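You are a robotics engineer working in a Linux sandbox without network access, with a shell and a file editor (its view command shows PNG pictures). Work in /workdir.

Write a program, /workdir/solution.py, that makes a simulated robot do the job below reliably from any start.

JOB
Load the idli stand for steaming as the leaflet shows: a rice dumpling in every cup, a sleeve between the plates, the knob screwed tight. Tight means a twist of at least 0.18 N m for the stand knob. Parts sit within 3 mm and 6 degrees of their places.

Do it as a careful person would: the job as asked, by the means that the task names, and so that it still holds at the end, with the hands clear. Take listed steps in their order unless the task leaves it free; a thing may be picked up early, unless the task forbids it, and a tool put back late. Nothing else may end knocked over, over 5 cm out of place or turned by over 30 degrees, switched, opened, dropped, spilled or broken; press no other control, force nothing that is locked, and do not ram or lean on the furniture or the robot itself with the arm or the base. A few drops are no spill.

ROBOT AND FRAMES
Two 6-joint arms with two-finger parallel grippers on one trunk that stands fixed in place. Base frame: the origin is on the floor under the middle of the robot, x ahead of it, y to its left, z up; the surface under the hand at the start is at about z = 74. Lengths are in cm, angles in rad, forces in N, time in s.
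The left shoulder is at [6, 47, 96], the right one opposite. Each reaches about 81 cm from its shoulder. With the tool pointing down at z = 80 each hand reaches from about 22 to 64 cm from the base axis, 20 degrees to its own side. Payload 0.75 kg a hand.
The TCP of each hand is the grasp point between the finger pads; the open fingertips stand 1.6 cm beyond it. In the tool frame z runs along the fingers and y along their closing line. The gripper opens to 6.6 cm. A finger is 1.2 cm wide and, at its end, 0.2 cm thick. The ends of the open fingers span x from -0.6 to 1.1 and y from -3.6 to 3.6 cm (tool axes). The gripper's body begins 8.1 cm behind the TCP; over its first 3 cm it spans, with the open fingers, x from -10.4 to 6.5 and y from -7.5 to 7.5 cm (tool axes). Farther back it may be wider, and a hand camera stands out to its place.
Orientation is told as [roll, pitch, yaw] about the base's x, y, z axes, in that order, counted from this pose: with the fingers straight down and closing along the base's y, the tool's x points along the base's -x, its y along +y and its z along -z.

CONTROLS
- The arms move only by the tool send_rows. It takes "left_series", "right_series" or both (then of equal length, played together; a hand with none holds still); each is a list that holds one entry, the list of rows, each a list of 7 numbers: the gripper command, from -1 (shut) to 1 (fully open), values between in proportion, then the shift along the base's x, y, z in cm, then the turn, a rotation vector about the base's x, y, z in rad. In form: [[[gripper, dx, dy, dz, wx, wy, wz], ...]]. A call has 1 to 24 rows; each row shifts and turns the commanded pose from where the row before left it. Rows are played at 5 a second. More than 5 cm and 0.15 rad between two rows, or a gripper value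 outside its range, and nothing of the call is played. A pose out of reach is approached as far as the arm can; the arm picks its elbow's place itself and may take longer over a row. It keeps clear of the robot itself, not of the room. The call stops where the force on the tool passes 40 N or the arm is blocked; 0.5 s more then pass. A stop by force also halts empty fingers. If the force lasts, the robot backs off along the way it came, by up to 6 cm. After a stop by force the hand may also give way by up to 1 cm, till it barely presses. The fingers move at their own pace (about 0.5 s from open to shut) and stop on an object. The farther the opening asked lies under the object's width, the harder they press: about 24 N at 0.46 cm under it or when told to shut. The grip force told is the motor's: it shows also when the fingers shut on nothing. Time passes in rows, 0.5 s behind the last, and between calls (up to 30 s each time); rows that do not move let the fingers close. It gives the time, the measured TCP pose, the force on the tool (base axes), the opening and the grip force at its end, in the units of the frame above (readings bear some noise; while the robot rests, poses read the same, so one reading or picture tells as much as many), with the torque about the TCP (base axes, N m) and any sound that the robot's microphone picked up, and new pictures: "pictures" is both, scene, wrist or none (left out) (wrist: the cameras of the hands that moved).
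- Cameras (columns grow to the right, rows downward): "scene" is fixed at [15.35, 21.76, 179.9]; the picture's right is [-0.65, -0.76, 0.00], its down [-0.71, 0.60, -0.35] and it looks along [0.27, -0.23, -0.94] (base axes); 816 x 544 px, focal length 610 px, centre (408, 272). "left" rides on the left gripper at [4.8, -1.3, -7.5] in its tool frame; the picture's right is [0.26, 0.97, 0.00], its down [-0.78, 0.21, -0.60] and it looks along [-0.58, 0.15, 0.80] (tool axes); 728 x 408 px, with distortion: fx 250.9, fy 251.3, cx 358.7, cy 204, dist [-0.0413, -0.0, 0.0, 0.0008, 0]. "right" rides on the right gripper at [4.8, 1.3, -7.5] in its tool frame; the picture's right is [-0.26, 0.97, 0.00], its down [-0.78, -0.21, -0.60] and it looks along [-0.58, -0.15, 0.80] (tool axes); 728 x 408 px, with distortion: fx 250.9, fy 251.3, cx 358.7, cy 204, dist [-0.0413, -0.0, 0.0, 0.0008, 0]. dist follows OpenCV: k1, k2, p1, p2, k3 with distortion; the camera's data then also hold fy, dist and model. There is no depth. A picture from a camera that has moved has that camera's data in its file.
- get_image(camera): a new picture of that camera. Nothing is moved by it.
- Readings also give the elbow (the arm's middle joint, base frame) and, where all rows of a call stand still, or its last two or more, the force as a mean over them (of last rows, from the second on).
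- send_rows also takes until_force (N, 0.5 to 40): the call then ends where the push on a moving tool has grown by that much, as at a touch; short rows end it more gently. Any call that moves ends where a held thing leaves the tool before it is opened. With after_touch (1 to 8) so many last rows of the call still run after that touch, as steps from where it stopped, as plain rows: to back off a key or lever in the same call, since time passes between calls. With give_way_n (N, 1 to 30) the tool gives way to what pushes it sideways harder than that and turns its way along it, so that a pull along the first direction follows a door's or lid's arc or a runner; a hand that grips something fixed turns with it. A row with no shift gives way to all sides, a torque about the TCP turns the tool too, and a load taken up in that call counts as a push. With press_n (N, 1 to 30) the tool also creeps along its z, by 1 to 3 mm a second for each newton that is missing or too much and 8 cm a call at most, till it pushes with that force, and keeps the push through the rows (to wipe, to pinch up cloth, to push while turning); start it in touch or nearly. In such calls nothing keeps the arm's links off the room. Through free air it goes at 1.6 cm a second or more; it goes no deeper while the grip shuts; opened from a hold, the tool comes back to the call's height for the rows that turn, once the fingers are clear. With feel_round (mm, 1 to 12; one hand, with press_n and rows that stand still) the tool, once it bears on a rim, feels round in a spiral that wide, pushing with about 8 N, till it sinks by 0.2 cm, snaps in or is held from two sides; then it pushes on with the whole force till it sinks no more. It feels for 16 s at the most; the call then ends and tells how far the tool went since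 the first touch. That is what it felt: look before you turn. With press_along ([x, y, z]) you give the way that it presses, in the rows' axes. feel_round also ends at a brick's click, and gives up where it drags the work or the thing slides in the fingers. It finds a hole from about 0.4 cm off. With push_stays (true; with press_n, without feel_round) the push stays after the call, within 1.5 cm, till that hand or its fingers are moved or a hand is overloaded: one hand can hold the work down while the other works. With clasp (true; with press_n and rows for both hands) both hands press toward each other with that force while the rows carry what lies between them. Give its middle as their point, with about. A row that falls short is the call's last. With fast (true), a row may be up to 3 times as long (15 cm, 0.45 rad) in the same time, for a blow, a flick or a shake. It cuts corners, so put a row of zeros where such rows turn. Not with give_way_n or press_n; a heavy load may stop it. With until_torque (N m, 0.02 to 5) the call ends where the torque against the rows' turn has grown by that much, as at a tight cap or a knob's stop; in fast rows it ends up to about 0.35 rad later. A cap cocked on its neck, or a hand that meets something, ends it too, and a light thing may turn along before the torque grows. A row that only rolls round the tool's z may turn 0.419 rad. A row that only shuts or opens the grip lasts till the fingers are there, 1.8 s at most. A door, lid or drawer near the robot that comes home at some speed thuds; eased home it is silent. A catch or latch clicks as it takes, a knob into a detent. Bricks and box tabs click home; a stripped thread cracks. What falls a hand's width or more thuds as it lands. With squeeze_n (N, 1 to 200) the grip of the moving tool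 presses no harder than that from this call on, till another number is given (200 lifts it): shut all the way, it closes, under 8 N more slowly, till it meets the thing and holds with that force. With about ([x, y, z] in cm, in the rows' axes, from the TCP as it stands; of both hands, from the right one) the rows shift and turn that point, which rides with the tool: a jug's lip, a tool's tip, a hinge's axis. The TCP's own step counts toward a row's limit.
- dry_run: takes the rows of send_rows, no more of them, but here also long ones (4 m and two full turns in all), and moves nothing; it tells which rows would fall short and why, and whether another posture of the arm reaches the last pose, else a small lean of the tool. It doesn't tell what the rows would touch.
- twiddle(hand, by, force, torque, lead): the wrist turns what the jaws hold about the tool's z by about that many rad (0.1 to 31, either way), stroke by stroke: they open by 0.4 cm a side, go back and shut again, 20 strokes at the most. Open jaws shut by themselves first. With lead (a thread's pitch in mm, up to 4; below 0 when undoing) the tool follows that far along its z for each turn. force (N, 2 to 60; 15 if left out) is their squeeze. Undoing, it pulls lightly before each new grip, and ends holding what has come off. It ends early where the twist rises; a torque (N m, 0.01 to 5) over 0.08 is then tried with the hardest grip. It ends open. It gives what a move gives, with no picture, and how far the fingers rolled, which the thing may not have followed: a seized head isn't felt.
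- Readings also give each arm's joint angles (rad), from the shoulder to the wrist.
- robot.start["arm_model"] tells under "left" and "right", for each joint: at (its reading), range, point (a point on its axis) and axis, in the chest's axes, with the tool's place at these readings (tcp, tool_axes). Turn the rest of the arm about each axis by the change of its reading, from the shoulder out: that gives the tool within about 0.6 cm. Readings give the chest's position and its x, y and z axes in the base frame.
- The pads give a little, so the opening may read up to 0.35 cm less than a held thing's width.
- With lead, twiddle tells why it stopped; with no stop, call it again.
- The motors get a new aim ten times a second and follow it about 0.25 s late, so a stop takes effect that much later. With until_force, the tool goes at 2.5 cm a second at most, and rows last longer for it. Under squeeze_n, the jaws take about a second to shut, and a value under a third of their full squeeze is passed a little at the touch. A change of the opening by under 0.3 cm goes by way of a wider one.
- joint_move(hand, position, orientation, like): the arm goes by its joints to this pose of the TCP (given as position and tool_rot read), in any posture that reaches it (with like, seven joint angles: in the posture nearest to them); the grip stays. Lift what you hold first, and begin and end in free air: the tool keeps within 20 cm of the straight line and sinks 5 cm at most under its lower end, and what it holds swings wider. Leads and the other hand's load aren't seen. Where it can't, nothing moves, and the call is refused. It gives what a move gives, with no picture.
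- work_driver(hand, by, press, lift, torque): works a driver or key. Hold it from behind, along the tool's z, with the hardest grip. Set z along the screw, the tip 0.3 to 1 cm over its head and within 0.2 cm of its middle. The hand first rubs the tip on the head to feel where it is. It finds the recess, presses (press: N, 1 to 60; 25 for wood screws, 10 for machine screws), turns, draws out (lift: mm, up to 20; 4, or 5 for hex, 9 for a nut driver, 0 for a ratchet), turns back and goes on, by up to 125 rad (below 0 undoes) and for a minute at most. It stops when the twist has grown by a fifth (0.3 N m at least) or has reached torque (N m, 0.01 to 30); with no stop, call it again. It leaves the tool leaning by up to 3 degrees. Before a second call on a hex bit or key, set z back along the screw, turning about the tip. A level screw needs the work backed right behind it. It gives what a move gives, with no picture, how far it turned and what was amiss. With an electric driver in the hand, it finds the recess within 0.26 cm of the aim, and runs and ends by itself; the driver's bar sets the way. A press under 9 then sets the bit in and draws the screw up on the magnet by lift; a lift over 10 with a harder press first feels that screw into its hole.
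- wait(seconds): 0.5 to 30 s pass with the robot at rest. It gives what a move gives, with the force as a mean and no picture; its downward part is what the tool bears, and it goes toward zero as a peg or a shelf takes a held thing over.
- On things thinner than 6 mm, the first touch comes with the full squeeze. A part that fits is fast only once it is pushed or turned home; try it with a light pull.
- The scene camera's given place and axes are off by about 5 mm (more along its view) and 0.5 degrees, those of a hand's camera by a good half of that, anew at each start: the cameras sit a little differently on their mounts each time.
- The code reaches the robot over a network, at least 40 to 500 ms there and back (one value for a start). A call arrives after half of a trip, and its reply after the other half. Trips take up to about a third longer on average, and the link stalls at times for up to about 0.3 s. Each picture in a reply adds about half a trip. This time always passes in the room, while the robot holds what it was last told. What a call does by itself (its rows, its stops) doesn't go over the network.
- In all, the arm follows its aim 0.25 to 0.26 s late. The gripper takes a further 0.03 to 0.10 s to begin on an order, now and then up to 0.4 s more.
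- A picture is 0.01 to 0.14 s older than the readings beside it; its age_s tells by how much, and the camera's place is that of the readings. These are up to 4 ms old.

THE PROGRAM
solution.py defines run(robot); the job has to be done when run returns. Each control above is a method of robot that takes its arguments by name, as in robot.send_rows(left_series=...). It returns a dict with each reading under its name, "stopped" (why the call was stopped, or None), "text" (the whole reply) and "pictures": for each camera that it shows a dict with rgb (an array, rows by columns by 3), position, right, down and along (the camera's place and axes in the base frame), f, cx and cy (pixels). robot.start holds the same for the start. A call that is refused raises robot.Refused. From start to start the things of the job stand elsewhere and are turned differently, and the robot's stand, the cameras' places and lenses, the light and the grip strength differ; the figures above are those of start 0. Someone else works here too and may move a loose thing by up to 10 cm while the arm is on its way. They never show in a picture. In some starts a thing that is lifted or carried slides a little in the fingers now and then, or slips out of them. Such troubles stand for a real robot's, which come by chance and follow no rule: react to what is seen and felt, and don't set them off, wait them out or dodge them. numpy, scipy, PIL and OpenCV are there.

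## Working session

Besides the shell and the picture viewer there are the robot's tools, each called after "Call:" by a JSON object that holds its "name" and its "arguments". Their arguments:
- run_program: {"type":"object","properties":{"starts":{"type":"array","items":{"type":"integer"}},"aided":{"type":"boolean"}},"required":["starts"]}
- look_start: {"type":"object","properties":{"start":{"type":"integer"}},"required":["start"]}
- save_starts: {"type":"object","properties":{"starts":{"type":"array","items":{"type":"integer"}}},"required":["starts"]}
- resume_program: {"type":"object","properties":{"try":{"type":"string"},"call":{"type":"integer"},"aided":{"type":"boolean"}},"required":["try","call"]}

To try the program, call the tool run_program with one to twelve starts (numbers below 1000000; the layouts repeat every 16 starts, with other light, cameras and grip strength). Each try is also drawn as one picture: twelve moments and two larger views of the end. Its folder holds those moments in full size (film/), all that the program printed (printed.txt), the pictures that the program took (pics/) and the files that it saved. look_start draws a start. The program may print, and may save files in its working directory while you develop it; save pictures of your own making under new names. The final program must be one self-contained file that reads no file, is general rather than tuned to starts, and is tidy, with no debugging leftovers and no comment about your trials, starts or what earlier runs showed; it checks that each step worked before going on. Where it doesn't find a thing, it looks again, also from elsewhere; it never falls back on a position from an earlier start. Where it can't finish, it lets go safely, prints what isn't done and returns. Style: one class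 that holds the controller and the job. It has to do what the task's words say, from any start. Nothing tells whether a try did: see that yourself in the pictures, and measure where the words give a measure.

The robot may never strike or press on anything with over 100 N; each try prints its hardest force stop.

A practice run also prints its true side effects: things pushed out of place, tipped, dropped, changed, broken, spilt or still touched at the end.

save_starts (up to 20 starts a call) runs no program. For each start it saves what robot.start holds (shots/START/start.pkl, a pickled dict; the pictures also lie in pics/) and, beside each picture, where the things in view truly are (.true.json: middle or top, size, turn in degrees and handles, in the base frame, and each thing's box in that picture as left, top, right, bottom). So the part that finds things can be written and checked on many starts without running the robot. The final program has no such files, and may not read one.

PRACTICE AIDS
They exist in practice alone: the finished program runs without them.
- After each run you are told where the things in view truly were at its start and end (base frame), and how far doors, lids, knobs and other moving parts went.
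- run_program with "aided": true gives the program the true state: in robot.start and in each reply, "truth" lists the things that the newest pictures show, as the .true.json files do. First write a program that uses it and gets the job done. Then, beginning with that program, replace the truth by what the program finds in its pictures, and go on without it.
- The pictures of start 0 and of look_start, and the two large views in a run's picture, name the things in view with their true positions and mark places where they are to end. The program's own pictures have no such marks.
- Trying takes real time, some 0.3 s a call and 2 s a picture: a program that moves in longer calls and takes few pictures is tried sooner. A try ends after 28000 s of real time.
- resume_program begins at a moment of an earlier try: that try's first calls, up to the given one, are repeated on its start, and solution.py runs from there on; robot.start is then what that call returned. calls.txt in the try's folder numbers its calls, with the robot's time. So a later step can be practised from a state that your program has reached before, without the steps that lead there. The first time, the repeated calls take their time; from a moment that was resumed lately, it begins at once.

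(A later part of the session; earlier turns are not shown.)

```bash
cd /workdir && cat src/b_find.py src/c_arm.py
```

```text
# ---------------------------------------------------------------- finding the parts

def upright(axes):
    return axes[2, 2] > 0.85


def middle_of(thing):
    """The point of a thing's axis at which it is held."""
    return thing.place + (thing.part.grasp if upright(thing.axes) else thing.part.waist) * thing.axes[:, 2]


def shades(view, thing):
    """A thing's lightness, that of its darker patches, its colourfulness, and the lightness around it."""
    part = thing.part
    radius, middle = part.face[0], thing.place + part.face[1] * UP
    if not upright(thing.axes):
        radius, middle = 0.4, middle_of(thing)
    face, around = (sample(view.lab, project(view, middle + ring(r, 0, 24)[0])[None])[0]
                    for r in (radius, 1.25 * part.radius + 0.3))
    light, a, b = np.median(face, axis=0)
    return Record(light=light, dark=np.percentile(face[:, 0], 25), colour=math.hypot(a, b) / (light + 16),
                  around=np.median(around[:, 0]))


def looks_white(shade):
    return shade.light > 35 and shade.colour < 0.6 and shade.light > 0.9 * shade.around


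def looks_steel(shade):
    return shade.light > 15 and shade.colour < 0.5


def looks_black(shade):
    """Judged by the darker patches, as a glossy face may mirror the light."""
    return shade.dark < 0.66 * shade.around or shade.dark < 27 and shade.colour < 0.32


def rim_balls(radius, z, size):
    return np.c_[ring(radius - size, z, 16)[0], np.full(16, size)]


# face: a ring where its colour is taken; least: the fit's quality that counts; balls and posts: the shape for
# keeping clear; grasp, waist and width: where it is held, upright or fallen, and how wide it is there;
# squeeze and weight in N.
STAND = Record(name="stand", count=1, outline=stand_outline, rough=stand_outline, radius=BASE_RADIUS,
               face=(4.5, 0.4), looks=looks_steel, least=0.5, balls=rim_balls(BASE_RADIUS, 0.5, 0.5),
               posts=[(BASE_RADIUS, 0.6, 0), (ROD_RADIUS, ROD_TOP, 0)],
               grasp=12.5, width=2 * ROD_RADIUS, squeeze=200, weight=4.5)
PLATE = Record(name="plate", count=3, outline=plate_outline, rough=rim_outline, radius=PLATE_RADIUS,
               face=(7.3, DECK), looks=looks_steel, least=0.45, balls=rim_balls(PLATE_RADIUS, 1.0, 1.0),
               posts=[(PLATE_RADIUS, DECK, 0), (HUB_RADIUS, HUB_TOP, 0)],
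               grasp=2.75, width=2 * HUB_RADIUS, squeeze=200, weight=1.0)
DUMPLING = Record(name="dumpling", count=12, outline=dumpling_outline, rough=dumpling_outline,
                  radius=DUMPLING_RADIUS, face=(0.7, 2.2), looks=looks_white, least=0.66,
                  balls=np.array([[0, 0, 1.7, 1.8]]), posts=[(0, DUMPLING_MIDDLE, 1.85)],
                  grasp=1.8, waist=DUMPLING_MIDDLE, width=3.7, squeeze=5, weight=0.25)
SLEEVE = Record(name="sleeve", count=2, outline=sleeve_outline, rough=sleeve_outline, radius=SLEEVE_RADIUS,
                face=(0.85, SLEEVE_TOP), looks=looks_steel, least=0.5, balls=np.array([[0, 0, 1.1, 1.1]]),
                posts=[(SLEEVE_RADIUS, SLEEVE_TOP, 0)], grasp=1.25, waist=0.9, width=2 * SLEEVE_RADIUS,
                squeeze=200, weight=0.3)
KNOB = Record(name="knob", count=1, outline=knob_outline, rough=knob_outline, radius=KNOB_RADIUS,
              face=(1.4, 2.4), looks=looks_black, least=0.62, balls=np.array([[0, 0, 1.5, 1.5]]),
              posts=[(KNOB_RADIUS, KNOB_TOP, 0)], grasp=2.3, waist=1.95, width=2 * KNOB_RADIUS,
              squeeze=200, weight=0.2)


def resting_poses(part, fallen):
    """A part's axes and the height of its foot for each way it may rest."""
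    poses = [(EYE, 0.0)]
    if fallen and part is SLEEVE:
        poses += [(rz(k * TAU / 12) @ ry(deg(90)), 1.05) for k in range(6)]
    if fallen and part is KNOB:
        poses += [(rz(k * TAU / 12) @ ry(deg(83)), 1.3) for k in range(12)] + [(ry(deg(180)), KNOB_TOP)]
    return poses


def make_thing(part, place, axes=EYE, sound=False):
    """A part at a place; one that is about upright is taken to be quite so.
    A dumpling is sound when it is known to stand on its flat foot."""
    return Record(part=part, place=np.array(place, float), sound=sound,
                  axes=rz(bearing(axes[:, 0])) if upright(axes) else axes)


def without(things, others):
    return [t for t in things if all(t is not other for other in others)]


def cups_of(plate):
    return [plate.place + plate.axes @ cup + CUP_FLOOR * UP for cup in cup_places()]


def hulls_of(thing):
    """Convex bodies around a thing, for masking it in pictures."""
    if thing.part is DUMPLING:
        return ball_hulls([np.r_[thing.place + DUMPLING_MIDDLE * thing.axes[:, 2], DUMPLING_RADIUS]])
    return [thing.place + np.vstack([ring(radius, z, 24)[0] for z in (0, top)]) @ thing.axes.T
            for radius, top, _ in thing.part.posts]


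def posts_of(thing):
    """Upright posts (x, y, radius, top, rounding) that hold a thing."""
    if upright(thing.axes):
        return [(*thing.place[:2], radius, thing.place[2] + top, rounding) for radius, top, rounding in thing.part.posts]
    x, y, z = middle_of(thing)
    return [(x, y, 0, z, 1.25 * thing.part.radius)]


def ball_hulls(balls):
    corners = np.array([c for c in itertools.product((-1, 0, 1), repeat=3) if any(c)], float)
    corners /= np.linalg.norm(corners, axis=1, keepdims=True)
    return [ball[:3] + 1.1 * ball[3] * corners for ball in balls]


def refine(view, part, guess, start, doubt, axes=None, rough=False):
    """Fits a part from a rough start. A plate's turn is searched for unless axes are given."""
    if part is PLATE and axes is None:
        rim = fit(view, rim_outline, guess, EYE, doubt, start=start)
        yaws = np.arange(30) * TAU / 120
        traces = [trace(view, plate_outline, rim.place, rz(yaw)) for yaw in yaws]
        axes = rz(yaws[np.argmax([edge_score(view, t[1][None], t[2], 1.5)[0] for t in traces])])
        start = rim.place
    slack = 0.04 if rough or part is KNOB else 0.0
    found = fit(view, part.outline, guess, EYE if axes is None else axes, doubt, start=start, slack=slack)
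    found.part = part
    found.shown = found.seen > (0.18 if part is PLATE else 0.3)
    found.sure = found.quality > part.least and found.shown and part.looks(shades(view, found))
    return found


def locate(view, part, guess, reach, height=0.15, lean=0.01, axes=None, lenient=False, rough=False):
    """The part nearest in looks to what is expected within reach of the guess, or None.
    lenient lets fainter edges and any colour pass, rough an outline that is a little out of shape."""
    places, scores, step = scan(view, part.rough if axes is None else part.outline, guess,
                                EYE if axes is None else axes, reach, height)
    doubt = [reach, reach, height, lean, lean, 0.1 if part is PLATE else lean]
    found = [refine(view, part, guess, start, doubt, axes, rough) for start in peaks(places, scores, 3 * step, 3)]
    found = [f for f in found if f.sure or lenient and f.quality > 0.8 * part.least and f.shown]
    return max(found, key=lambda f: f.quality, default=None)


def has_sleeve(view, place):
    """Whether the bore that ends the stack at a place is seen a sleeve's height farther up."""
    def end(eye):
        return join(ring(SLEEVE_RADIUS - 0.03, 0, 30), ring(0.58, 0, 20, middle=bearing(eye), span=3.4))

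    low, high = (fit(view, end, place + z * UP, EYE, [0.08] * 3 + [0] * 3, (2, 2)).quality for z in (0, SLEEVE_TOP))
    return high > low + 0.05


def dumpling_in(view, cup):
    """The dumpling in a cup, or None. Beside steel that mirrors the light it need not look white."""
    found = locate(view, DUMPLING, cup, 0.6, 0.15, lenient=True)
    if found is None or apart(found.place, cup) > 0.9 or abs(found.place[2] - cup[2]) > 0.35:
        return None
    shade = shades(view, found)
    if not (looks_white(shade) or found.quality > 0.64 and shade.light > 55):
        return None
    return fit(view, dumpling_outline, cup, EYE, [0.5, 0.5, 0.02, 0, 0, 0], start=np.r_[found.place[:2], cup[2]])


def silhouette_misfit(view, middle, tops):
    """For each way that a dumpling's top may point, how badly its silhouette matches a picture."""
    count, radius, eye = 72, 1.83, view.position - middle
    circle, share = ring(1, 0, count)[0], radius / norm(eye)
    frame = rz(bearing(eye)) @ ry(math.acos(eye[2] / norm(eye)))
    normals = (math.sqrt(1 - share ** 2) * circle + share * UP) @ frame.T
    pixels = project(view, middle + radius * normals)
    outward = 100 * (project(view, middle + (radius + 0.01) * normals) - pixels)
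    scale = np.linalg.norm(outward, axis=1)
    offset, weight = nearest_edges(view, pixels, outward / scale[:, None], 4)
    cosine = np.clip(tops @ normals.T, -1, 1)
    support = (np.dstack([np.sqrt(1 - cosine ** 2), cosine]) @ DUMPLING_PROFILE.T).max(2)
    radii = np.min([np.roll(support, k, 1) / math.cos(k * TAU / count) for k in range(-6, 7)], axis=0)
    wrong, size_and_shift, trust = radius + offset / scale - radii, circle + UP, np.tile(weight, (len(tops), 1))
    for width in (0.1, 0.05, 0.02):
        H = np.einsum("nk,ki,kj->nij", trust, size_and_shift, size_and_shift) + 1e-6 * EYE
        rest = wrong - np.linalg.solve(H, ((trust * wrong) @ size_and_shift)[..., None])[..., 0] @ size_and_shift.T
        trust = weight / (1 + (rest / width) ** 2)
    return np.log1p((rest / 0.02) ** 2) @ weight


def dumpling_pose(views, middle):
    """A dumpling as it lies, by where its flat foot blunts its silhouette; None with under three good pictures."""
    fits = [(view, locate(view, DUMPLING, middle - DUMPLING_MIDDLE * UP, 1.2, 0.6, rough=True)) for view in views]
    middles = [(view, f.place + DUMPLING_MIDDLE * UP) for view, f in fits if f and f.seen > 0.75]
    if len(middles) < 3:
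        return None
    options = np.array([rz(k * TAU / 36) @ ry(deg(tilt)) for tilt in DUMPLING_TILTS for k in range(36)])
    axes = options[np.argmin(sum(silhouette_misfit(view, at, options[:, :, 2]) for view, at in middles))]
    place = np.mean([at for _, at in middles], axis=0) - DUMPLING_MIDDLE * axes[:, 2]
    return make_thing(DUMPLING, place, axes, sound=upright(axes))


def knob_height(view, seat):
    """How far the knob on the rod is above its seat, by where its line of sight meets the rod; None if unseen."""
    found = locate(view, KNOB, seat + 0.2 * UP, 0.5, 0.8)
    if found is None or apart(found.place, seat) > 1.0:
        return None
    sight_line = middle_of(found) - view.position
    middle = view.position + sight_line * apart(seat, view.position) / apart(found.place, view.position)
    return middle[2] - KNOB.grasp - seat[2]


def locate_rod(view, foot, low):
    """The top of the stand's rod, by its two flanks above the height low; None if they are unseen."""
    side, step = heading(bearing(foot - view.position) + TAU / 4), 0.025
    depths, across = np.arange(0.2, min(ROD_TOP - low - 0.2, 6), 0.1), np.arange(-80, 81) * step
    pixels = project(view, foot + (ROD_TOP - depths)[:, None, None] * UP + across[:, None] * side)
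    pixel = norm(foot + ROD_TOP * UP - view.position) / view.focal[0] / step
    strip = gaussian_filter1d(cv2.blur(sample(view.lab, pixels), (1, 5)), 0.5 * pixel, axis=1, order=1)
    slope, seen = pixel * np.linalg.norm(strip, axis=2), 1.0 * visible(view, pixels)
    edges = seen * slope / (slope + gaussian_filter1d(slope, 3 * pixel, axis=1) + 0.5)
    offsets, radius = across[28:-28], np.where(depths < THREAD, THREAD_RADIUS, ROD_RADIUS)
    scores = np.ones(len(offsets))
    for flank in (offsets[:, None] - radius, offsets[:, None] + radius):
        at = np.broadcast_arrays(np.arange(len(depths)), (flank - across[0]) / step)
        found, rows = (map_coordinates(image, at, order=1).sum(1) for image in (edges, seen))
        scores *= np.sqrt(found / np.maximum(rows, 15))
    best = int(np.argmax(scores))
    if scores[best] < 0.47:
        return None
    return Record(place=foot + ROD_TOP * UP + offsets[best] * side, quality=scores[best])


def candidates(view, part, level, axes=EYE, farthest=200):
    """Fits of a part with about these axes and its foot at about this level, within the arms' reach."""
    tiles = [vec(x, y, level) for x, y in itertools.product(np.arange(20, 72, 6.0), np.arange(-60, 67, 6.0))]
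    tiles = [tile for tile in tiles if (tile - view.position) @ view.axes[2] > 6 and norm(tile - view.position) < farthest
             and visible(view, project(view, tile + ring(3, 0, 8)[0])).any()]
    if not tiles:
        return []
    places, scores, _ = zip(*(scan(view, part.rough, tile, axes, 3.1) for tile in tiles))
    count, lean = (40 if part.radius < 3 else 10, 0.01) if upright(axes) else (10, 0.15)
    doubt = [1, 1, 0.5, lean, lean, 0.1 if part is PLATE else lean]
    fits = [refine(view, part, start, start, doubt, None if upright(axes) else axes)
            for start in peaks(np.vstack(places), np.concatenate(scores), 0.7 * part.radius, count)]
    return [f for f in fits if f.sure and f.seen > 0.6]


def distinct(fits):
    """The best of each cluster of fits, the best first."""
    found = []
    for f in sorted(fits, key=lambda f: -f.quality):
        if all(apart(middle_of(f), middle_of(g)) > 0.85 * (f.part.radius + g.part.radius) for g in found):
            found.append(f)
    return found


def survey(view, part, level):
    """All upright parts of one kind that a picture shows."""
    return distinct(candidates(view, part, level))


def survey_views(views, part, levels, fallen):
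    """The parts of one kind on which several pictures agree, resting on one of some levels close together."""
    found = []
    for view, (axes, height) in itertools.product(views, resting_poses(part, fallen)):
        doubt = [0.2] * 3 + [0.01 if upright(axes) else 0.06] * 3
        for f, level in itertools.product(candidates(view, part, np.mean(levels) + height, axes, 32), levels):
            sight_line = f.place - view.position
            place = view.position + sight_line * (level + height - view.position[2]) / sight_line[2]
            fits = [g for g in (refine(each, part, place, place, doubt, f.axes) for each in views) if g.seen > 0.6]
            if len(fits) > 1:
                quality = np.mean([g.quality * (1 if g.sure else 0.7) for g in fits]) + 0.03 * upright(axes)
                found.append(Record(part=part, place=np.mean([g.place for g in fits], axis=0), axes=f.axes, quality=quality))
    return distinct([f for f in found if f.quality > 0.66])


# ---------------------------------------------------------------- the arms

def make_arm(start, name):
    """An arm's model. error holds its six joint offsets and its camera's shift and turn."""
    model, picture = start["arm_model"][name], start["pictures"][name]
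    arm = Record(name=name, sign=1 if name == "left" else -1, side=MIRROR if name == "left" else EYE,
                 shoulder=np.round(start["chest position"], 1) + model["point"][1],
                 limits=np.delete(model["range"], 2, 0).T, error=np.zeros(12),
                 sliding=np.zeros(6), bias=np.zeros(6), load=0.0, opening=OPEN, held=None, gripped=0.0,
                 snags=0, adrift=True)
    read(arm, start)
    arm.command = arm.q
    arm.lens_place, arm.lens_axes = arm.R.T @ (picture["position"] - arm.p), camera_axes(picture) @ arm.R
    arm.lens_shift, arm.lens_doubt = measure_mount(make_view(picture, arm.lens_place, arm.lens_axes))
    return arm


def measure_mount(view):
    """How far a hand's camera sits off its told place, by its view of the fingers, and how surely."""
    places, scores, step = scan(view, finger_outline, np.zeros(3), EYE, 0.9, 0.9)
    best = max((fit(view, finger_outline, np.zeros(3), EYE, [0.3] * 3 + [deg(0.3)] * 3, (5, 4, 3, 2, 2), start)
                for start in peaks(places, scores, 3 * step, 4)), key=lambda f: f.quality)
    if best.quality < 0.6:
        return np.zeros(3), 0.3
    return best.axes.T @ (view.position - best.place) - view.position, 0.06


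def read(arm, reply):
    roll, pitch, yaw = reply[arm.name + "_tool_rot"]
    told = np.delete(reply[arm.name + "_joint angles"], 2)
    finer = inverse(arm, vec(*reply[arm.name + "_position"]), rz(yaw) @ ry(pitch) @ rot([roll, 0, 0]) @ DOWN)
    set_joints(arm, finer if finer is not None and np.abs(finer - told).max() < 0.01 else told)
    arm.width = reply[arm.name + "_grip_width"]


def set_joints(arm, q):
    arm.q = q
    arm.p, arm.R = forward(arm, q + arm.error[:6])


def camera_pose(arm, q, error):
    p, R = forward(arm, q + error[:6])
    return p + R @ (arm.lens_place + arm.lens_shift + error[6:9]), arm.lens_axes @ (R @ rot(error[9:])).T


def joints_for(arm, p, R):
    """The joint readings at which the tool truly has this pose; None if that is awkward."""
    q = inverse(arm, p, R)
    if q is None:
        return None
    q = q - arm.error[:6]
    inside = (q > arm.limits[0] + 0.1).all() and (q < arm.limits[1] - [0.1, 0, 0.1, 0.1, 0.1, 0.1]).all()
    return q if inside and q[2] > ELBOW_BEND + 0.3 and q[4] > 0.15 else None


def droop(arm, q):
    """How far the joints' aims must lie beyond q to hold the arm and its load there."""
    table = levers(q)
    return (table * SAG).sum(1) + arm.load * YIELD * (table @ [UPPER_ARM, FOREARM, HAND])


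def grasp_point(thing, R):
    """Where the tool stands when it holds a thing with this attitude: near the fingers' ends,
    and at their very ends where the hand lies flat to reach far."""
    pinch = vec(0.3, 0, 0.4 if thing.part is STAND else 0.9)
    if R[2, 2] < -0.995:
        pinch = vec(0, 0, 0.7)
    elif R[2, 2] > -math.cos(deg(54.5)):
        pinch = vec(0.1, 0, 1.75)
    return middle_of(thing) - R @ pinch


def jaws_for(part):
    """The opening with which the fingers go round a part."""
    return min(part.width + 2.0, 5.3)


def in_hand(arm):
    """The held thing where it is now."""
    return Record(part=arm.held.part, place=arm.p + arm.R @ arm.held.offset, axes=arm.R @ arm.held.turn)


def hold(arm, thing):
    """Notes how a thing sits in the hand."""
    arm.held = Record(part=thing.part, offset=arm.R.T @ (thing.place - arm.p), turn=arm.R.T @ thing.axes)
    arm.load, arm.snags = thing.part.weight, 0


def righting(part, axis):
    """The tool's tilt that sets a part with this axis (in the tool's frame) most upright, and the lean left."""
    tilt = wrap(math.atan2(-axis[0], -axis[2]), TAU / 2 if part is SLEEVE else TAU)
    possible = float(np.clip(tilt, deg(-40), deg(54)))
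    return possible, abs(tilt - possible)


def finger_hulls(arm):
    """Convex bodies around the two fingers, for masking them in pictures."""
    blade = [(-0.4, 0, 1.6), (0.95, 0, 1.6), (-0.4, 0.25, 1.6), (0.95, 0.25, 1.6),
             (1.65, 0, -2.1), (1.65, 1.8, -2.1), (-1.3, 0, -3.8), (-1.3, 2.0, -3.8)]
    root = [(x, y, z) for x, z in ((1.6, -2.1), (2.55, -3.5), (2.6, -5.0), (-1.3, -3.8), (-2.0, -8), (2.0, -8))
            for y in (0, 2.5)]
    return [arm.p + ((np.array(body) + [0, arm.width / 2, 0]) * [1, s, 1]) @ arm.R.T
            for body in (blade, root) for s in (1, -1)]


def arm_balls(arm, q, opening=None):
    """Balls (x, y, z, radius) that fill the hand, the forearm and what the hand holds."""
    half = (opening or arm.width) / 2
    finger = [(-0.1, 0.15, 1.35, 0.25), (0.6, 0.15, 1.35, 0.25), (-0.2, 0.35, 0.2, 0.45), (0.7, 0.35, 0.2, 0.45),
              (-0.3, 0.65, -1.2, 0.7), (0.8, 0.65, -1.2, 0.7), (-0.5, 0.9, -2.6, 0.9), (1.2, 0.9, -2.6, 0.9),
              (-1.0, 1.1, -4.5, 1.2), (2.0, 1.1, -4.3, 1.2)]
    balls = [(x, s * (half + y), z, r) for x, y, z, r in finger for s in (1, -1)]
    balls += [(0, y, -8.3, 1.9) for y in (-6, -4, -2, 0, 2, 4, 6)] + [(0, 0, -z, 3.2) for z in (11.5, 14, 17, 20)]
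    balls += [(5.4, -1.3 * arm.sign, -7.8, 1.3), (3.2, -arm.sign, -8.4, 0.8), (-4.5, 0, -12.3, 0.8)]
    balls += [(x, y, -11.5, 1.8) for x in (-7.3, -9.0) for y in (-1, 1)]
    balls = np.array(balls, float)
    if arm.held:
        load = arm.held.part.balls.copy()
        load[:, :3] = arm.held.offset + load[:, :3] @ arm.held.turn.T
        balls = np.vstack([balls, load])
    p, R = forward(arm, q + arm.error[:6])
    balls[:, :3] = p + balls[:, :3] @ R.T
    back = arm.side @ links(q + arm.error[:6])[2][:, 2]
    return np.vstack([balls, [np.r_[p - HAND * R[:, 2] - d * back, 3.2] for d in range(4, 31, 4)]])


def gap_to_posts(balls, posts):
    """The least gap between balls and upright posts (x, y, radius, top, rounding)."""
    out = np.linalg.norm(balls[:, None, :2] - posts[:, :2], axis=2) - posts[:, 2]
    over = balls[:, 2:3] - posts[:, 3]
    gaps = np.hypot(np.maximum(out, 0), np.maximum(over, 0)) + np.minimum(np.maximum(out, over), 0)
    return float((gaps - posts[:, 4] - balls[:, 3:]).min(initial=99))


def gap_to_balls(balls, others):
    return float((np.linalg.norm(balls[:, None, :3] - others[:, :3], axis=2) - balls[:, 3:] - others[:, 3]).min())


def segment(arm, start, end, jointwise=False):
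    """Closely spaced joint readings from one set to another, straight in space or in the joints."""
    (p0, R0), (p1, R1) = (forward(arm, q + arm.error[:6]) for q in (start, end))
    count = int(max(norm(p1 - p0) / 1.5, np.abs(end - start).max() / 0.08)) + 1
    shares = np.arange(1, count + 1) / count
    if jointwise or np.abs(end - start).max() < 0.05:
        return [start + (end - start) * s for s in shares]
    turn = rotvec(R1 @ R0.T)
    path = [joints_for(arm, p0 + (p1 - p0) * s, rot(turn * s) @ R0) for s in shares[:-1]] + [end]
    if any(q is None for q in path) or np.abs(np.diff([start] + path, axis=0)).max() > 0.3:
        return None
    return path


def timed(arm, path, speed):
    """The path as one point for each row, eased at both ends."""
    path = np.array([arm.q] + list(path))
    poses = [forward(arm, q) for q in path]
    times = np.cumsum([0] + [
        max(norm(p1 - p0) / speed, norm(rotvec(R1 @ R0.T)) / 0.58, np.abs(dq).max() / 0.9, 1e-6)
        for (p0, R0), (p1, R1), dq in zip(poses, poses[1:], np.diff(path, axis=0))])
    count = int(times[-1] * 5 * 1.22) + 1
    s = np.arange(1, count + 1) / count
    s = 0.55 * s + 0.45 * s * s * (3 - 2 * s)
    return list(np.array([np.interp(s * times[-1], times, column) for column in path.T]).T)


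def solve_errors(arms, marks, sightings):
    """Joint offsets and camera errors that best explain the sightings of marks of known height.

    A sighting holds a camera (an arm and its joints, or the scene camera's told pose), the
    marks' numbers, their places in the camera's frame and a weight matrix for each."""
    doubt = [np.r_[np.radians([1.5, 1, 1, 3.5, 2, 2.5]), [arm.lens_doubt] * 3, [deg(0.3)] * 3] for arm in arms]
    doubt = np.r_[doubt[0], doubt[1], 0.5, 0.5, 0.8, [deg(0.5)] * 3, np.full(2 * len(marks), 2.0)]

    def unpack(x):
        x = x * doubt
        return x[:24].reshape(2, 12), x[24:30], marks + np.c_[x[30:].reshape(-1, 2), np.zeros(len(marks))]

    def misfit(x):
        errors, scene_error, places = unpack(x)
        rows = [x]
        for s in sightings:
            if s.arm is None:
                position, axes = s.position + scene_error[:3], s.axes @ rot(scene_error[3:]).T
            else:
                position, axes = camera_pose(s.arm, s.q, errors[int(s.arm is arms[1])])
            wrong = np.einsum("nij,nj->ni", s.weights, (places[s.numbers] - position) @ axes.T - s.places)
            rows.append((wrong / (1 + (wrong ** 2).sum(1, keepdims=True) / 9) ** 0.35).ravel())
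        return np.concatenate(rows)

    return unpack(least_squares(misfit, np.zeros(len(doubt)), max_nfev=10).x)


def marks_of(thing):
    """The points by which a plate or a dumpling serves for calibration."""
    if thing.part is PLATE:
        return thing.place + (np.array(cup_places()) + DECK * UP) @ thing.axes.T
    return thing.place[None] + DUMPLING_MIDDLE * UP


def sight(view, things, pivot):
    """Finds known things in the picture of a camera that may be turned by degrees about pivot."""
    def together(eye):
        pieces = [(t, *t.part.outline(t.axes.T @ (eye + pivot - t.place))) for t in things]
        return join(*[(p @ t.axes.T + t.place - pivot, d @ t.axes.T) for t, p, d in pieces])

    points, pixels, normals = trace(view, together, pivot, EYE)
    use = np.flatnonzero(visible(view, pixels))
    if len(use) < 60:
        return {}
    use = use[::len(use) // 150 + 1]
    turns = np.array([rot(w) for w in deg(1) * np.mgrid[-7:8, -7:8, -7:8].reshape(3, -1).T])
    scores = edge_score(view, project(view, pivot + points[use] @ turns.transpose(0, 2, 1)), normals[use], 3.0)
    whole = max((fit(view, together, pivot, turns[i], [0.8] * 3 + [0.04] * 3, (9, 7, 5, 4, 3, 2, 2))
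                 for i in np.argsort(-scores)[:6]), key=lambda f: f.quality)
    found = {}
    for number, t in enumerate(things):
        place = whole.place + whole.axes @ (t.place - pivot)
        f = refine(view, t.part, place, place, [1, 1, 1] + [0.03 * (t.part is PLATE)] * 3, whole.axes @ t.axes)
        if f.sure and f.seen > 0.6:
            found[number] = f
    return found


def make_sighting(view, found, first_mark, arm=None):
    numbers, places, weights = [], [], []
    for number, f in found.items():
        for k, mark in enumerate(marks_of(f)):
            local = view.axes @ (mark - view.position)
            by_size = local * 0.5 * norm(local) / (view.focal[0] * f.part.radius)
            cov = view.axes @ f.cov[:3, :3] @ view.axes.T + np.outer(by_size, by_size) + 0.06 ** 2 * EYE
            numbers.append(first_mark[number] + k)
            places.append(local)
            weights.append(np.linalg.cholesky(np.linalg.inv(cov)).T)
    return Record(arm=arm, q=arm and arm.q, position=view.position, axes=view.axes,
                  numbers=numbers, places=np.array(places), weights=np.array(weights))
```

```bash
cd /workdir && cat src/d_ctl.py; sed -n 1,250p src/e_job.py
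```

```text
class IdliLoader:
    """The controller of both arms, and the job."""

    def __init__(self, robot):
        self.robot = robot
        self.arms = self.left, self.right = make_arm(robot.start, "left"), make_arm(robot.start, "right")
        self.clock, self.scene_error = robot.start["time"], np.zeros(6)
        self.loose = []  # the stand and the parts that lie about, as last seen
        self.misses = []  # what was taken for a part and not found from close by
        self.lost = []  # parts that slipped or were missed, where that happened
        self.last_places = {}  # for each kind of part, where one was lost last
        self.stack = []  # the parts on the stand, in their order
        self.settled = 0  # how many plates were found rightly turned
        self.touch_ups = 0  # how often a part on the stand was set right
        self.turnings = 0  # how often a dumpling was handled to stand it on its foot
        self.ready = self.tight = False

    # ------------------------------------------------------------ moving

    def call(self, control, **arguments):
        reply = getattr(self.robot, control)(**arguments)
        for arm in self.arms:
            read(arm, reply)
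        self.clock = reply["time"]
        return reply

    def other(self, arm):
        return self.arms[arm is self.arms[0]]

    def send(self, arm, steps, **options):
        """Plays steps (a shift and a turn each); gives the last reply."""
        rows = [[2 * arm.opening / OPEN - 1, *map(float, step)] for step in steps]
        for first in range(0, len(rows), 24):
            reply = self.call("send_rows", **{arm.name + "_series": [rows[first:first + 24]]}, **options)
            if reply["stopped"]:
                break
        return reply

    def play(self, arm, path, speed, learn=True, relax=False):
        """Follows a path of joint readings, aiming past friction and sag. True unless it was stopped."""
        before, previous, aims = arm.q, arm.q, []
        for q in timed(arm, path, speed):
            arm.sliding = np.where(np.abs(q - previous) > 4e-4, np.sign(q - previous), arm.sliding)
            aims.append(q + droop(arm, q) + arm.bias + DEAD_BAND * arm.sliding)
            previous = q
        if relax:
            aims += [aims[-1]] * 2 + [aims[-1] - DEAD_BAND * arm.sliding]
        steps, (p0, R0) = [], forward(arm, arm.command)
        for aim in aims:
            p1, R1 = forward(arm, aim)
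            step = np.r_[p1 - p0, rotvec(R1 @ R0.T)]
            count = int(max(norm(step[:3]) / 4.9, norm(step[3:]) / 0.148)) + 1
            steps += [step / count] * count
            p0, R0 = p1, R1
        reply = self.send(arm, steps)
        if reply["stopped"] or "out of reach" in reply["text"]:
            arm.command, arm.sliding, arm.adrift = arm.q, np.zeros(6), True
            return False
        arm.command = aims[-1]
        if learn:
            far = np.abs(previous - before).max() > 0.1
            arm.bias = arm.bias + (0.9 if far else 0.6) * np.abs(arm.sliding) * (previous - arm.q)
        if relax:
            arm.sliding = np.zeros(6)
        return True

    def jump(self, arm, q):
        """Goes to joint readings by the robot's own way, which also makes the arm's aim known."""
        aim = q + droop(arm, q)
        p, R = forward(arm, aim)
        M = R @ DOWN
        self.call("joint_move", hand=arm.name, position=p.tolist(), like=np.insert(aim, 2, 0).tolist(),
                  orientation=[math.atan2(M[2, 1], M[2, 2]), -math.asin(M[2, 0]), bearing(M[:, 0])])
        arm.command, arm.sliding, arm.bias, arm.adrift = aim, np.zeros(6), np.zeros(6), False

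    def follow(self, arm, path, speed, **options):
        if not self.play(arm, path, speed, **options):
            raise RuntimeError(f"the {arm.name} arm was stopped")
        if arm.held and arm.width < 0.78 * arm.gripped:
            raise RuntimeError(f"the {arm.held.part.name} slipped out of the fingers")

    def move(self, arm, p, R, speed=8.0, within=None, tries=4, **options):
        """Goes straight to a pose nearby and, with within, corrects till it is that near."""
        goal = joints_for(arm, p, R)
        if goal is None:
            raise RuntimeError("a pose is out of reach")
        for _ in range(tries):
            self.follow(arm, segment(arm, arm.q, goal) or segment(arm, arm.q, goal, jointwise=True), speed, **options)
            if within is None or norm(arm.p - p) < within:
                break

    def posts(self, but=None):
        return np.array(FURNITURE + [post for t in self.loose + self.stack if t is not but for post in posts_of(t)])

    def gaps(self, arm, path):
        """For each set of joint readings, how far the arm stays from the parts and the other arm."""
        posts, others = self.posts(), arm_balls(self.other(arm), self.other(arm).q)
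        return np.array([min(gap_to_posts(b, posts), gap_to_balls(b, others) - 1.5)
                         for b in (arm_balls(arm, q) for q in path)])

    def route(self, arm, p, R):
        """The lowest clear way to a pose: straight, or up, across and down. None if there is none."""
        goal = joints_for(arm, p, R)
        if goal is None or self.gaps(arm, [goal])[0] < -0.2:
            return None
        ends, wanted = [(arm.p, arm.R), (p, R)], self.gaps(arm, [arm.q, goal])
        swerves = [np.zeros(3)] + [d * heading(k * TAU / 8) for d in (5, 10) for k in range(8)]
        detours = itertools.product(swerves, np.arange(max(arm.p[2], p[2]), 112, 2.5))
        best, least = None, -0.5
        for detour in [None, *detours]:
            corners = [arm.q, goal]
            if detour:
                corners[1:1] = [self.above(arm, at + detour[0], axes, detour[1]) for at, axes in ends]
            if any(q is None for q in corners):
                continue
            path = []
            for start, end in zip(corners, corners[1:]):
                straight = segment(arm, start, end) if arm.held or np.abs(end - start).max() < 0.6 else None
                path += straight or segment(arm, start, end, jointwise=True)
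            places = np.array([forward(arm, q + arm.error[:6])[0] for q in path])
            needed = np.min([gap - 0.2 + 0.25 * np.linalg.norm(places - end[0], axis=1)
                             for gap, end in zip(wanted, ends)], axis=0).clip(max=2.0)
            spare = (self.gaps(arm, path) - needed).min()
            if spare >= 0:
                return path
            if spare > least:
                best, least = path, spare
        return best

    def above(self, arm, p, R, height):
        """Joint readings for a pose raised to a height, drawn in as far as the reach demands."""
        inward = heading(bearing(arm.shoulder - p))
        options = (joints_for(arm, vec(p[0], p[1], height) + d * inward, R) for d in range(0, 9))
        return next((q for q in options if q is not None), None)

    def travel(self, arm, p, R):
        path = self.route(arm, p, R)
        if path is None:
            raise RuntimeError(f"the {arm.name} arm finds no clear way")
        self.follow(arm, path, 13.0 if arm.held else 19.0)

    def rest_pose(self, arm):
        yaw = -arm.sign * deg(55)
        return arm.shoulder + 27 * heading(yaw) + 5 * UP, attitude(yaw, 0)

    def park(self, arm):
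        if norm(arm.p - self.rest_pose(arm)[0]) > 3:
            self.travel(arm, *self.rest_pose(arm))

    def roll(self, arm, angle):
        """Turns the wrist's last joint to an angle; gives the torque on the tool about the upright."""
        turn = forward(arm, arm.command)[1][:, 2] * (angle - arm.command[5])
        count = int(norm(turn) / 0.4) + 1
        reply = self.send(arm, [np.r_[0, 0, 0, turn / count]] * count)
        if reply["stopped"]:
            arm.command, arm.adrift = arm.q, True
            raise RuntimeError(f"the {arm.name} wrist was stopped")
        arm.command = np.r_[arm.command[:5], angle]
        return reply[arm.name + "_torque"][2]

    def press(self, arm, force):
        """Bears down where the hand is, with this force in N."""
        if arm.load != -force:
            arm.load = -force
            self.move(arm, arm.p, arm.R, learn=False, relax=True)

    def grip(self, arm, opening, **options):
        arm.opening = opening
        self.send(arm, [np.zeros(6)], **options)

    # ------------------------------------------------------------ looking

    def look(self, arm):
        """A picture of the hand's camera, with the fingers and the other hand masked."""
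        picture = self.robot.get_image(camera=arm.name)["pictures"][arm.name]
        R = camera_axes(picture).T @ arm.lens_axes
        q = inverse(arm, picture["position"] - R @ arm.lens_place, R)
        if q is not None and np.abs(q - arm.q).max() < 0.05:
            set_joints(arm, q)
        view, other = make_view(picture, *camera_pose(arm, arm.q, arm.error)), self.other(arm)
        return hide(view, finger_hulls(arm) + ball_hulls(arm_balls(other, other.q)[20:39]))

    def overview(self):
        picture = self.robot.get_image(camera="scene")["pictures"]["scene"]
        view = make_view(picture, picture["position"] + self.scene_error[:3],
                         camera_axes(picture) @ rot(self.scene_error[3:]).T)
        return hide(view, [hull for arm in self.arms for hull in ball_hulls(arm_balls(arm, arm.q))])

    def pictures(self, arm, poses):
        """Pictures from those of these poses that the hand can get to."""
        for pose in poses:
            path = self.route(arm, *pose)
            if path is not None:
                self.follow(arm, path, 19.0, relax=True)
                yield self.look(arm)

    def views(self, arm, target, tilt, distance, turns):
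        """Pictures with the tool pointing at a target from several sides, in degrees from the arm's own."""
        attitudes = [attitude(bearing(target - arm.shoulder) + deg(turn), deg(tilt)) for turn in turns]
        return self.pictures(arm, [(target - distance * R[:, 2], R) for R in attitudes])

    def calibrate(self):
        """Finds each arm's joint offsets and each camera's error from the plates and dumplings."""
        view = self.overview()
        found = [f for f in survey(view, PLATE, BOARD) + survey(view, DUMPLING, BOARD) if f.quality > 0.62]
        things = [make_thing(f.part, (*f.place[:2], BOARD), f.axes) for f in found]
        targets = [[t.place for t in things if apart(t.place, arm.shoulder) < 60] for arm in self.arms]
        if not all(targets):
            raise RuntimeError("the plates and dumplings are not to be seen")
        first = np.cumsum([0] + [len(marks_of(t)) for t in things])
        marks = np.vstack([marks_of(t) for t in things])
        sightings = [make_sighting(view, dict(enumerate(found)), first)]
        self.loose = list(things)
        self.note_large(view, [STAND])
        sides = ((0, 5, 18), (-45, 38, 15), (-65, 8, 16), (65, 8, 16), (45, 38, 15), (0, 30, 15), (-30, 20, 17), (30, 20, 17))
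        for arm, places in zip(self.arms, targets):
            target, count = np.mean(places, axis=0) + 2 * UP, 0
            for view in (view for turn, *pose in sides for view in self.views(arm, target, *pose, [turn])):
                seen = sight(view, things, arm.p)
                if seen:
                    sightings.append(make_sighting(view, seen, first, arm))
                    errors, self.scene_error, solved = solve_errors(self.arms, marks, sightings)
                    for each, error in zip(self.arms, errors):
                        each.error = error
                        set_joints(each, each.q)
                    for t, a, b in zip(things, first, first[1:]):
                        t.place[:2] = solved[a:b, :2].mean(0)
                    count += 1
                if count == 5:
                    break
            self.park(arm)
            if count < 3:
                raise RuntimeError(f"the {arm.name} hand's camera sees too little")

    # ------------------------------------------------------------ keeping track of the parts

    @property
    def stand(self):
        return next((t for t in self.loose if t.part is STAND), None)

    def missing(self, part):
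        known = self.loose + self.stack + [arm.held for arm in self.arms if arm.held]
        return part.count - sum(t.part is part for t in known)

    def forget(self, thing):
        self.loose = without(self.loose, [thing])

    def placed(self):
        """Whether the stand is where it is loaded."""
        return bool(self.stack) or self.stand is not None and apart(self.stand.place, SITE) < 2.5

    def on_plate(self, thing):
        """Whether a loose thing lies on the stand's upper plate."""
        return (bool(self.stack) and apart(thing.place, self.stand.place) < PLATE_RADIUS
                and thing.place[2] > self.on_stand(PLATE)[-1].place[2] + 0.8)

    def note(self, finds):
        """Adds those of the finds that can be parts whose places are not known."""
        for f in finds:
            near = self.loose + self.stack
            if self.on_plate(f):
                hub = make_thing(SLEEVE, self.stand.place)
                near = self.upper_load() + [t for t in self.loose if self.on_plate(t)] + [hub]
            taken = any(apart(middle_of(f), middle_of(t)) < np.sort([f.part.radius, t.part.radius]) @ [0.3, 1]
                        for t in near)
            doubted = sum(t.part is f.part and apart(middle_of(f), middle_of(t)) < 1.5 for t in self.misses) > 1
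            if self.missing(f.part) and not taken and not doubted:
                self.loose.append(make_thing(f.part, (*f.place[:2], TABLE) if f.part is STAND else f.place, f.axes))

    def note_large(self, view, parts=(STAND, PLATE, DUMPLING)):
        """Notes the parts on the table that one picture is enough to tell."""
        view = self.off_stand(view)
        for part in parts:
            if self.missing(part):
                self.note(survey(view, part, TABLE if part is STAND else BOARD))

    def off_stand(self, view):
        return hide(view, [hull for t in self.stack for hull in hulls_of(t)])

    def take_stock(self):
        """Looks over the table with both arms out of the way."""
        for arm in self.arms:
            self.park(arm)
        view = self.overview()
        if self.stack:
            self.trace_stand(view)
        free, before = self.off_stand(view), self.loose
        self.loose = [t for t in before if t.part in (SLEEVE, KNOB) or t.part is STAND and self.placed()
                      or visible(free, trace(free, t.part.rough, t.place, t.axes)[1]).mean() < 0.7]
        self.note_large(view)
        for t in self.loose:
            t.sound = not self.ready or any(old.sound and apart(old.place, t.place) < 0.8 for old in before)
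        self.lost += [t for t in before if all(apart(t.place, other.place) > 2 for other in self.loose)]

    def search(self, spot, fallen=False):
        """Looks at a patch of the table from three sides, and notes the parts whose places are not known."""
        arm = self.left if spot[1] > 8 else self.right
        self.park(self.other(arm))
        self.grip(arm, OPEN)
        on_stand = fallen and self.stack and apart(spot, self.stand.place) < PLATE_RADIUS + 4
        deck = self.on_stand(PLATE)[-1].place[2] + DECK if on_stand else BOARD
        aim = vec(spot[0], spot[1], deck) + 3 * heading(bearing(arm.shoulder - spot))
        steep, flat = self.views(arm, aim, 8, 17, (0, 50, -50)), self.views(arm, aim, 35, 13, (25, -25, 0))
        order = (flat, steep) if apart(spot, arm.shoulder) > 58 else (steep, flat)
        views = list(itertools.islice(itertools.chain(*order), 3))
        for view in views:
            self.note_large(view, (STAND, PLATE))
        for part in (KNOB, SLEEVE, DUMPLING):
            if self.missing(part) and on_stand:
                self.note([f for f in survey_views(views, part, [deck], fallen) if self.on_plate(f)])
            if self.missing(part):
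                self.note(survey_views([self.off_stand(view) for view in views], part, [TABLE, BOARD], fallen))

    def haunts(self, part):
        """Where to look for a part, and whether for a fallen one: first where the scene camera
        suggests that small parts stand, then all over the table, outward from where it was last."""
        for arm in self.arms:
            self.park(arm)
        view = hide(self.overview(), [hull for t in self.loose + self.stack for hull in hulls_of(t)])
        hints = distinct([f for each in (KNOB, SLEEVE) if self.missing(each) for f in candidates(view, each, BOARD)])
        grid = [vec(x, y, BOARD) for x in np.arange(27, 68, 13.0) for y in np.arange(-44, 58, 12.5)]
        grid = [spot for spot in grid if min(apart(spot, arm.shoulder) for arm in self.arms) < 72]
        grid.sort(key=lambda spot: apart(spot, self.last_places.get(part.name, SITE + [20, 0, 0])))
        return [(f.place, False) for f in hints[:3] if part is KNOB or part is SLEEVE] + [(spot, True) for spot in grid]

    def seek(self, part):
        """The loose parts of a kind, or those of them on the stand. If none is known, it is searched for."""
        spots = None
        while not (found := [t for t in self.loose if t.part is part]):
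            spots = self.haunts(part) if spots is None else spots
            if not spots:
                self.misses.clear()
                raise RuntimeError(f"no {part.name} is to be seen")
            self.search(*spots.pop(0))
        return [t for t in found if self.on_plate(t)] or found

    # ------------------------------------------------------------ taking and leaving

    def ease(self, arm, thing, R):
        """How well the hand sees and gets at a thing with this attitude; below 0 where it doesn't."""
        p = grasp_point(thing, R)
        path = [joints_for(arm, p + shift, R) for shift in (0, -2 * R[:, 2], -HOVER * R[:, 2], 3 * UP)]
        if any(q is None for q in path):
            return -9.0
        posts = self.posts(but=thing)
        posts = posts[posts[:, 3] + posts[:, 4] > middle_of(thing)[2]]
        gap = min(gap_to_posts(arm_balls(arm, q, jaws_for(thing.part)), posts) for q in path)
        sight_line = np.linspace([*camera_pose(arm, path[2], arm.error)[0], 0], [*middle_of(thing), 0.4], 20)
        if any(t is thing for t in self.loose) and gap_to_posts(sight_line[:-2], posts) < 0:
            return -1.0
        posture = (min(min(q[4] for q in path), 0.7) + min(path[0][2] - ELBOW_BEND, 0.8)
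                   + 5 * min(arm.limits[1][1] - path[0][1], 0.1))
        return gap - 0.2 if gap < 0.2 else min(gap, 1.3) + posture - 0.1 * abs(path[0][3]) - 0.1 * abs(path[0][5])

    def best_attitude(self, arm, thing, tilts, turns=range(-90, 91, 15)):
        """The easiest attitude for a thing, with its ease."""
        options = [attitude(bearing(thing.place - arm.shoulder) + deg(turn), deg(tilt))
                   for tilt in tilts for turn in turns]
        return max(((self.ease(arm, thing, R), R) for R in options), key=lambda option: option[0])

    def close_on(self, arm, thing, R, higher=0.0):
        """Brings the open fingers around a thing from nearby, and shuts them."""
        p = grasp_point(thing, R) + higher * UP
        self.move(arm, p - 2.5 * R[:, 2], R)
        self.move(arm, p, R, speed=5.0, within=0.15, relax=True)
        self.grip(arm, 0, squeeze_n=thing.part.squeeze)
        arm.gripped = max(arm.width, thing.part.width - 0.3)
        if abs(arm.width - thing.part.width + 0.1) > 0.4:
            raise RuntimeError(f"the {thing.part.name} was not gripped well")

    def take(self, arm, thing, R):
        """Picks up a loose thing with this attitude."""
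        part = thing.part
        self.park(self.other(arm))
        self.grip(arm, jaws_for(part))
        self.travel(arm, grasp_point(thing, R) - HOVER * R[:, 2], R)
        pose = {} if upright(thing.axes) else dict(lean=0.1, axes=thing.axes)
        found = locate(self.look(arm), part, thing.place, 1.6, 0.9, rough=part is DUMPLING and not thing.sound, **pose)
        if found is None or pose and found.quality < 0.62:
            self.misses.append(thing)
            self.lost.append(thing)
            self.forget(thing)
            raise RuntimeError(f"the {part.name} is not where it was")
        vars(thing).update(vars(make_thing(part, found.place, found.axes)))
        self.close_on(arm, thing, R)
        self.forget(thing)
        hold(arm, thing)
        arm.held.offset[1], arm.snags = 0, 0
        if part is STAND and apart(thing.place, arm.shoulder) > 50:
            self.carry(arm, vec(min(thing.place[0], 44), thing.place[1], thing.place[2] + 1.2), R, learn=False)
        self.carry(arm, np.r_[in_hand(arm).place[:2], thing.place[2] + 3], R, speed=6.0, within=0.8)

    def inspect(self, arm):
        """Measures how the held part sits in the fingers, in which it may have swung; gives the picture."""
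        view, held = self.look(arm), in_hand(arm)
        pivot = held.place + held.part.grasp * held.axes[:, 2]
        lean, swings = (0.06, (0, 5, -5, 10, -10, 15, -15)) if held.part is PLATE else (0.04, (0, 10, -10))
        for swing in (rot(deg(angle) * arm.R[:, 1]) for angle in swings):
            found = locate(view, held.part, pivot + swing @ (held.place - pivot), 0.6, 0.8, lean, swing @ held.axes,
                           lenient=held.part is KNOB)
            if found and found.quality > 0.66:
                hold(arm, found)
                break
        return view

    def carry(self, arm, place, R, **options):
        """Moves the held thing straight to a place nearby."""
        self.move(arm, place - R @ arm.held.offset, R, **options)

    def release(self, arm, spare=1.6):
        """Opens the fingers and draws them back along their length."""
        arm.held, arm.load = None, 0.0
        self.grip(arm, min(arm.width + spare, OPEN))
        self.move(arm, arm.p - HOVER * arm.R[:, 2], arm.R, speed=6.0)

    def lower(self, arm, place, R, first=1.0):
        """Lets the held thing down over a place, in small steps from the height first on, till it rests.
        A dumpling is held too softly to be felt, and goes by its height."""
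        self.carry(arm, place + first * UP, R, speed=4.0, within=0.3)
        for height in np.arange(first - 0.4, -0.3 if arm.held.part is DUMPLING else -2.1, -0.4):
            self.carry(arm, place + height * UP, R, speed=4.0, learn=False)
            if in_hand(arm).place[2] - place[2] - height > 0.35 + 0.04 * arm.load:
                break
        self.press(arm, 0)

    def set_aside(self, arm):
        """Puts the held thing on a free patch of the table, as upright as the hand can hold it there."""
        part = arm.held.part
        spots = [make_thing(part, (x, arm.sign * y, TABLE)) for x in (30, 33, 27) for y in (22, 28, 34)]
        spot = max(spots, key=lambda s: min([apart(s.place, t.place) - t.part.radius - part.radius
                                             for t in self.loose] + [5]))
        tilt = math.degrees(righting(part, arm.held.turn[:, 2])[0])
        R = self.best_attitude(arm, spot, [tilt], range(-180, 180, 15))[1]
        landed = Record(part=part, place=np.zeros(3), axes=R @ arm.held.turn)
        place = spot.place - np.r_[middle_of(landed)[:2], np.vstack(hulls_of(landed))[:, 2].min()]
        self.travel(arm, place + 3 * UP - R @ arm.held.offset, R)
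        try:
            self.lower(arm, place, R, first=2.5 if part is STAND else 1.0)
        finally:
            self.loose.append(make_thing(part, spot.place, landed.axes if part is PLATE else EYE))
            self.release(arm)

    def put_right(self, things):
        """Sets one of these things on a free patch, upright if that can be done; else a dumpling that hems it in."""
        options = []
        for thing, arm in itertools.product(things, self.arms):
            axis = thing.axes[:, 2]
            yaws = bearing(thing.place - arm.shoulder) + np.arange(36) * TAU / 36
            if abs(axis[2]) < 0.85:
                yaws = bearing(axis) + vec(0, TAU / 2)
            for R in (attitude(yaw, deg(tilt)) for yaw in yaws for tilt in [*range(-36, 55, 6), 57, 60]):
                ease, lean = self.ease(arm, thing, R), righting(thing.part, R.T @ axis)[1]
                if ease > 0:
                    options.append((ease - 8 * lean - 20 * (arm is self.left), arm, thing, R))
        for dumpling in [] if options else self.loose:
            distance = min(apart(dumpling.place, middle_of(t)) for t in things)
            if dumpling.part is DUMPLING and 0 < distance < 9:
                ease, R = self.best_attitude(self.right, dumpling, (12, 20, 28, 36))
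                if ease > 0:
                    options.append((-distance, self.right, dumpling, R))
        if not options:
            raise RuntimeError(f"the {things[0].part.name} is out of the hands' reach")
        _, arm, thing, R = max(options, key=lambda option: option[0])
        self.take(arm, thing, R)
        self.set_aside(arm)

    def unsound(self, things):
        """The dumplings among some things that may lie tilted, as long as there is patience for them."""
        return [t for t in things if t.part is DUMPLING and not t.sound and self.turnings < 16]

    def stand_up(self, dumpling):
        """Looks from all round at a dumpling that was displaced, and turns it over unless it stands on its foot."""
        arm, middle = self.right, middle_of(dumpling)
        self.park(self.left)
        self.grip(arm, OPEN)
        others = [hull for t in without(self.loose, [dumpling]) for hull in hulls_of(t)]
        views = [hide(view, others) for view in self.views(arm, middle, 33, 5.5, range(-150, 151, 60))]
        found = dumpling_pose(views, middle)
        if found:
            vars(dumpling).update(vars(found))
        if not dumpling.sound:
            self.turnings += 1
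            self.put_right([dumpling])
```

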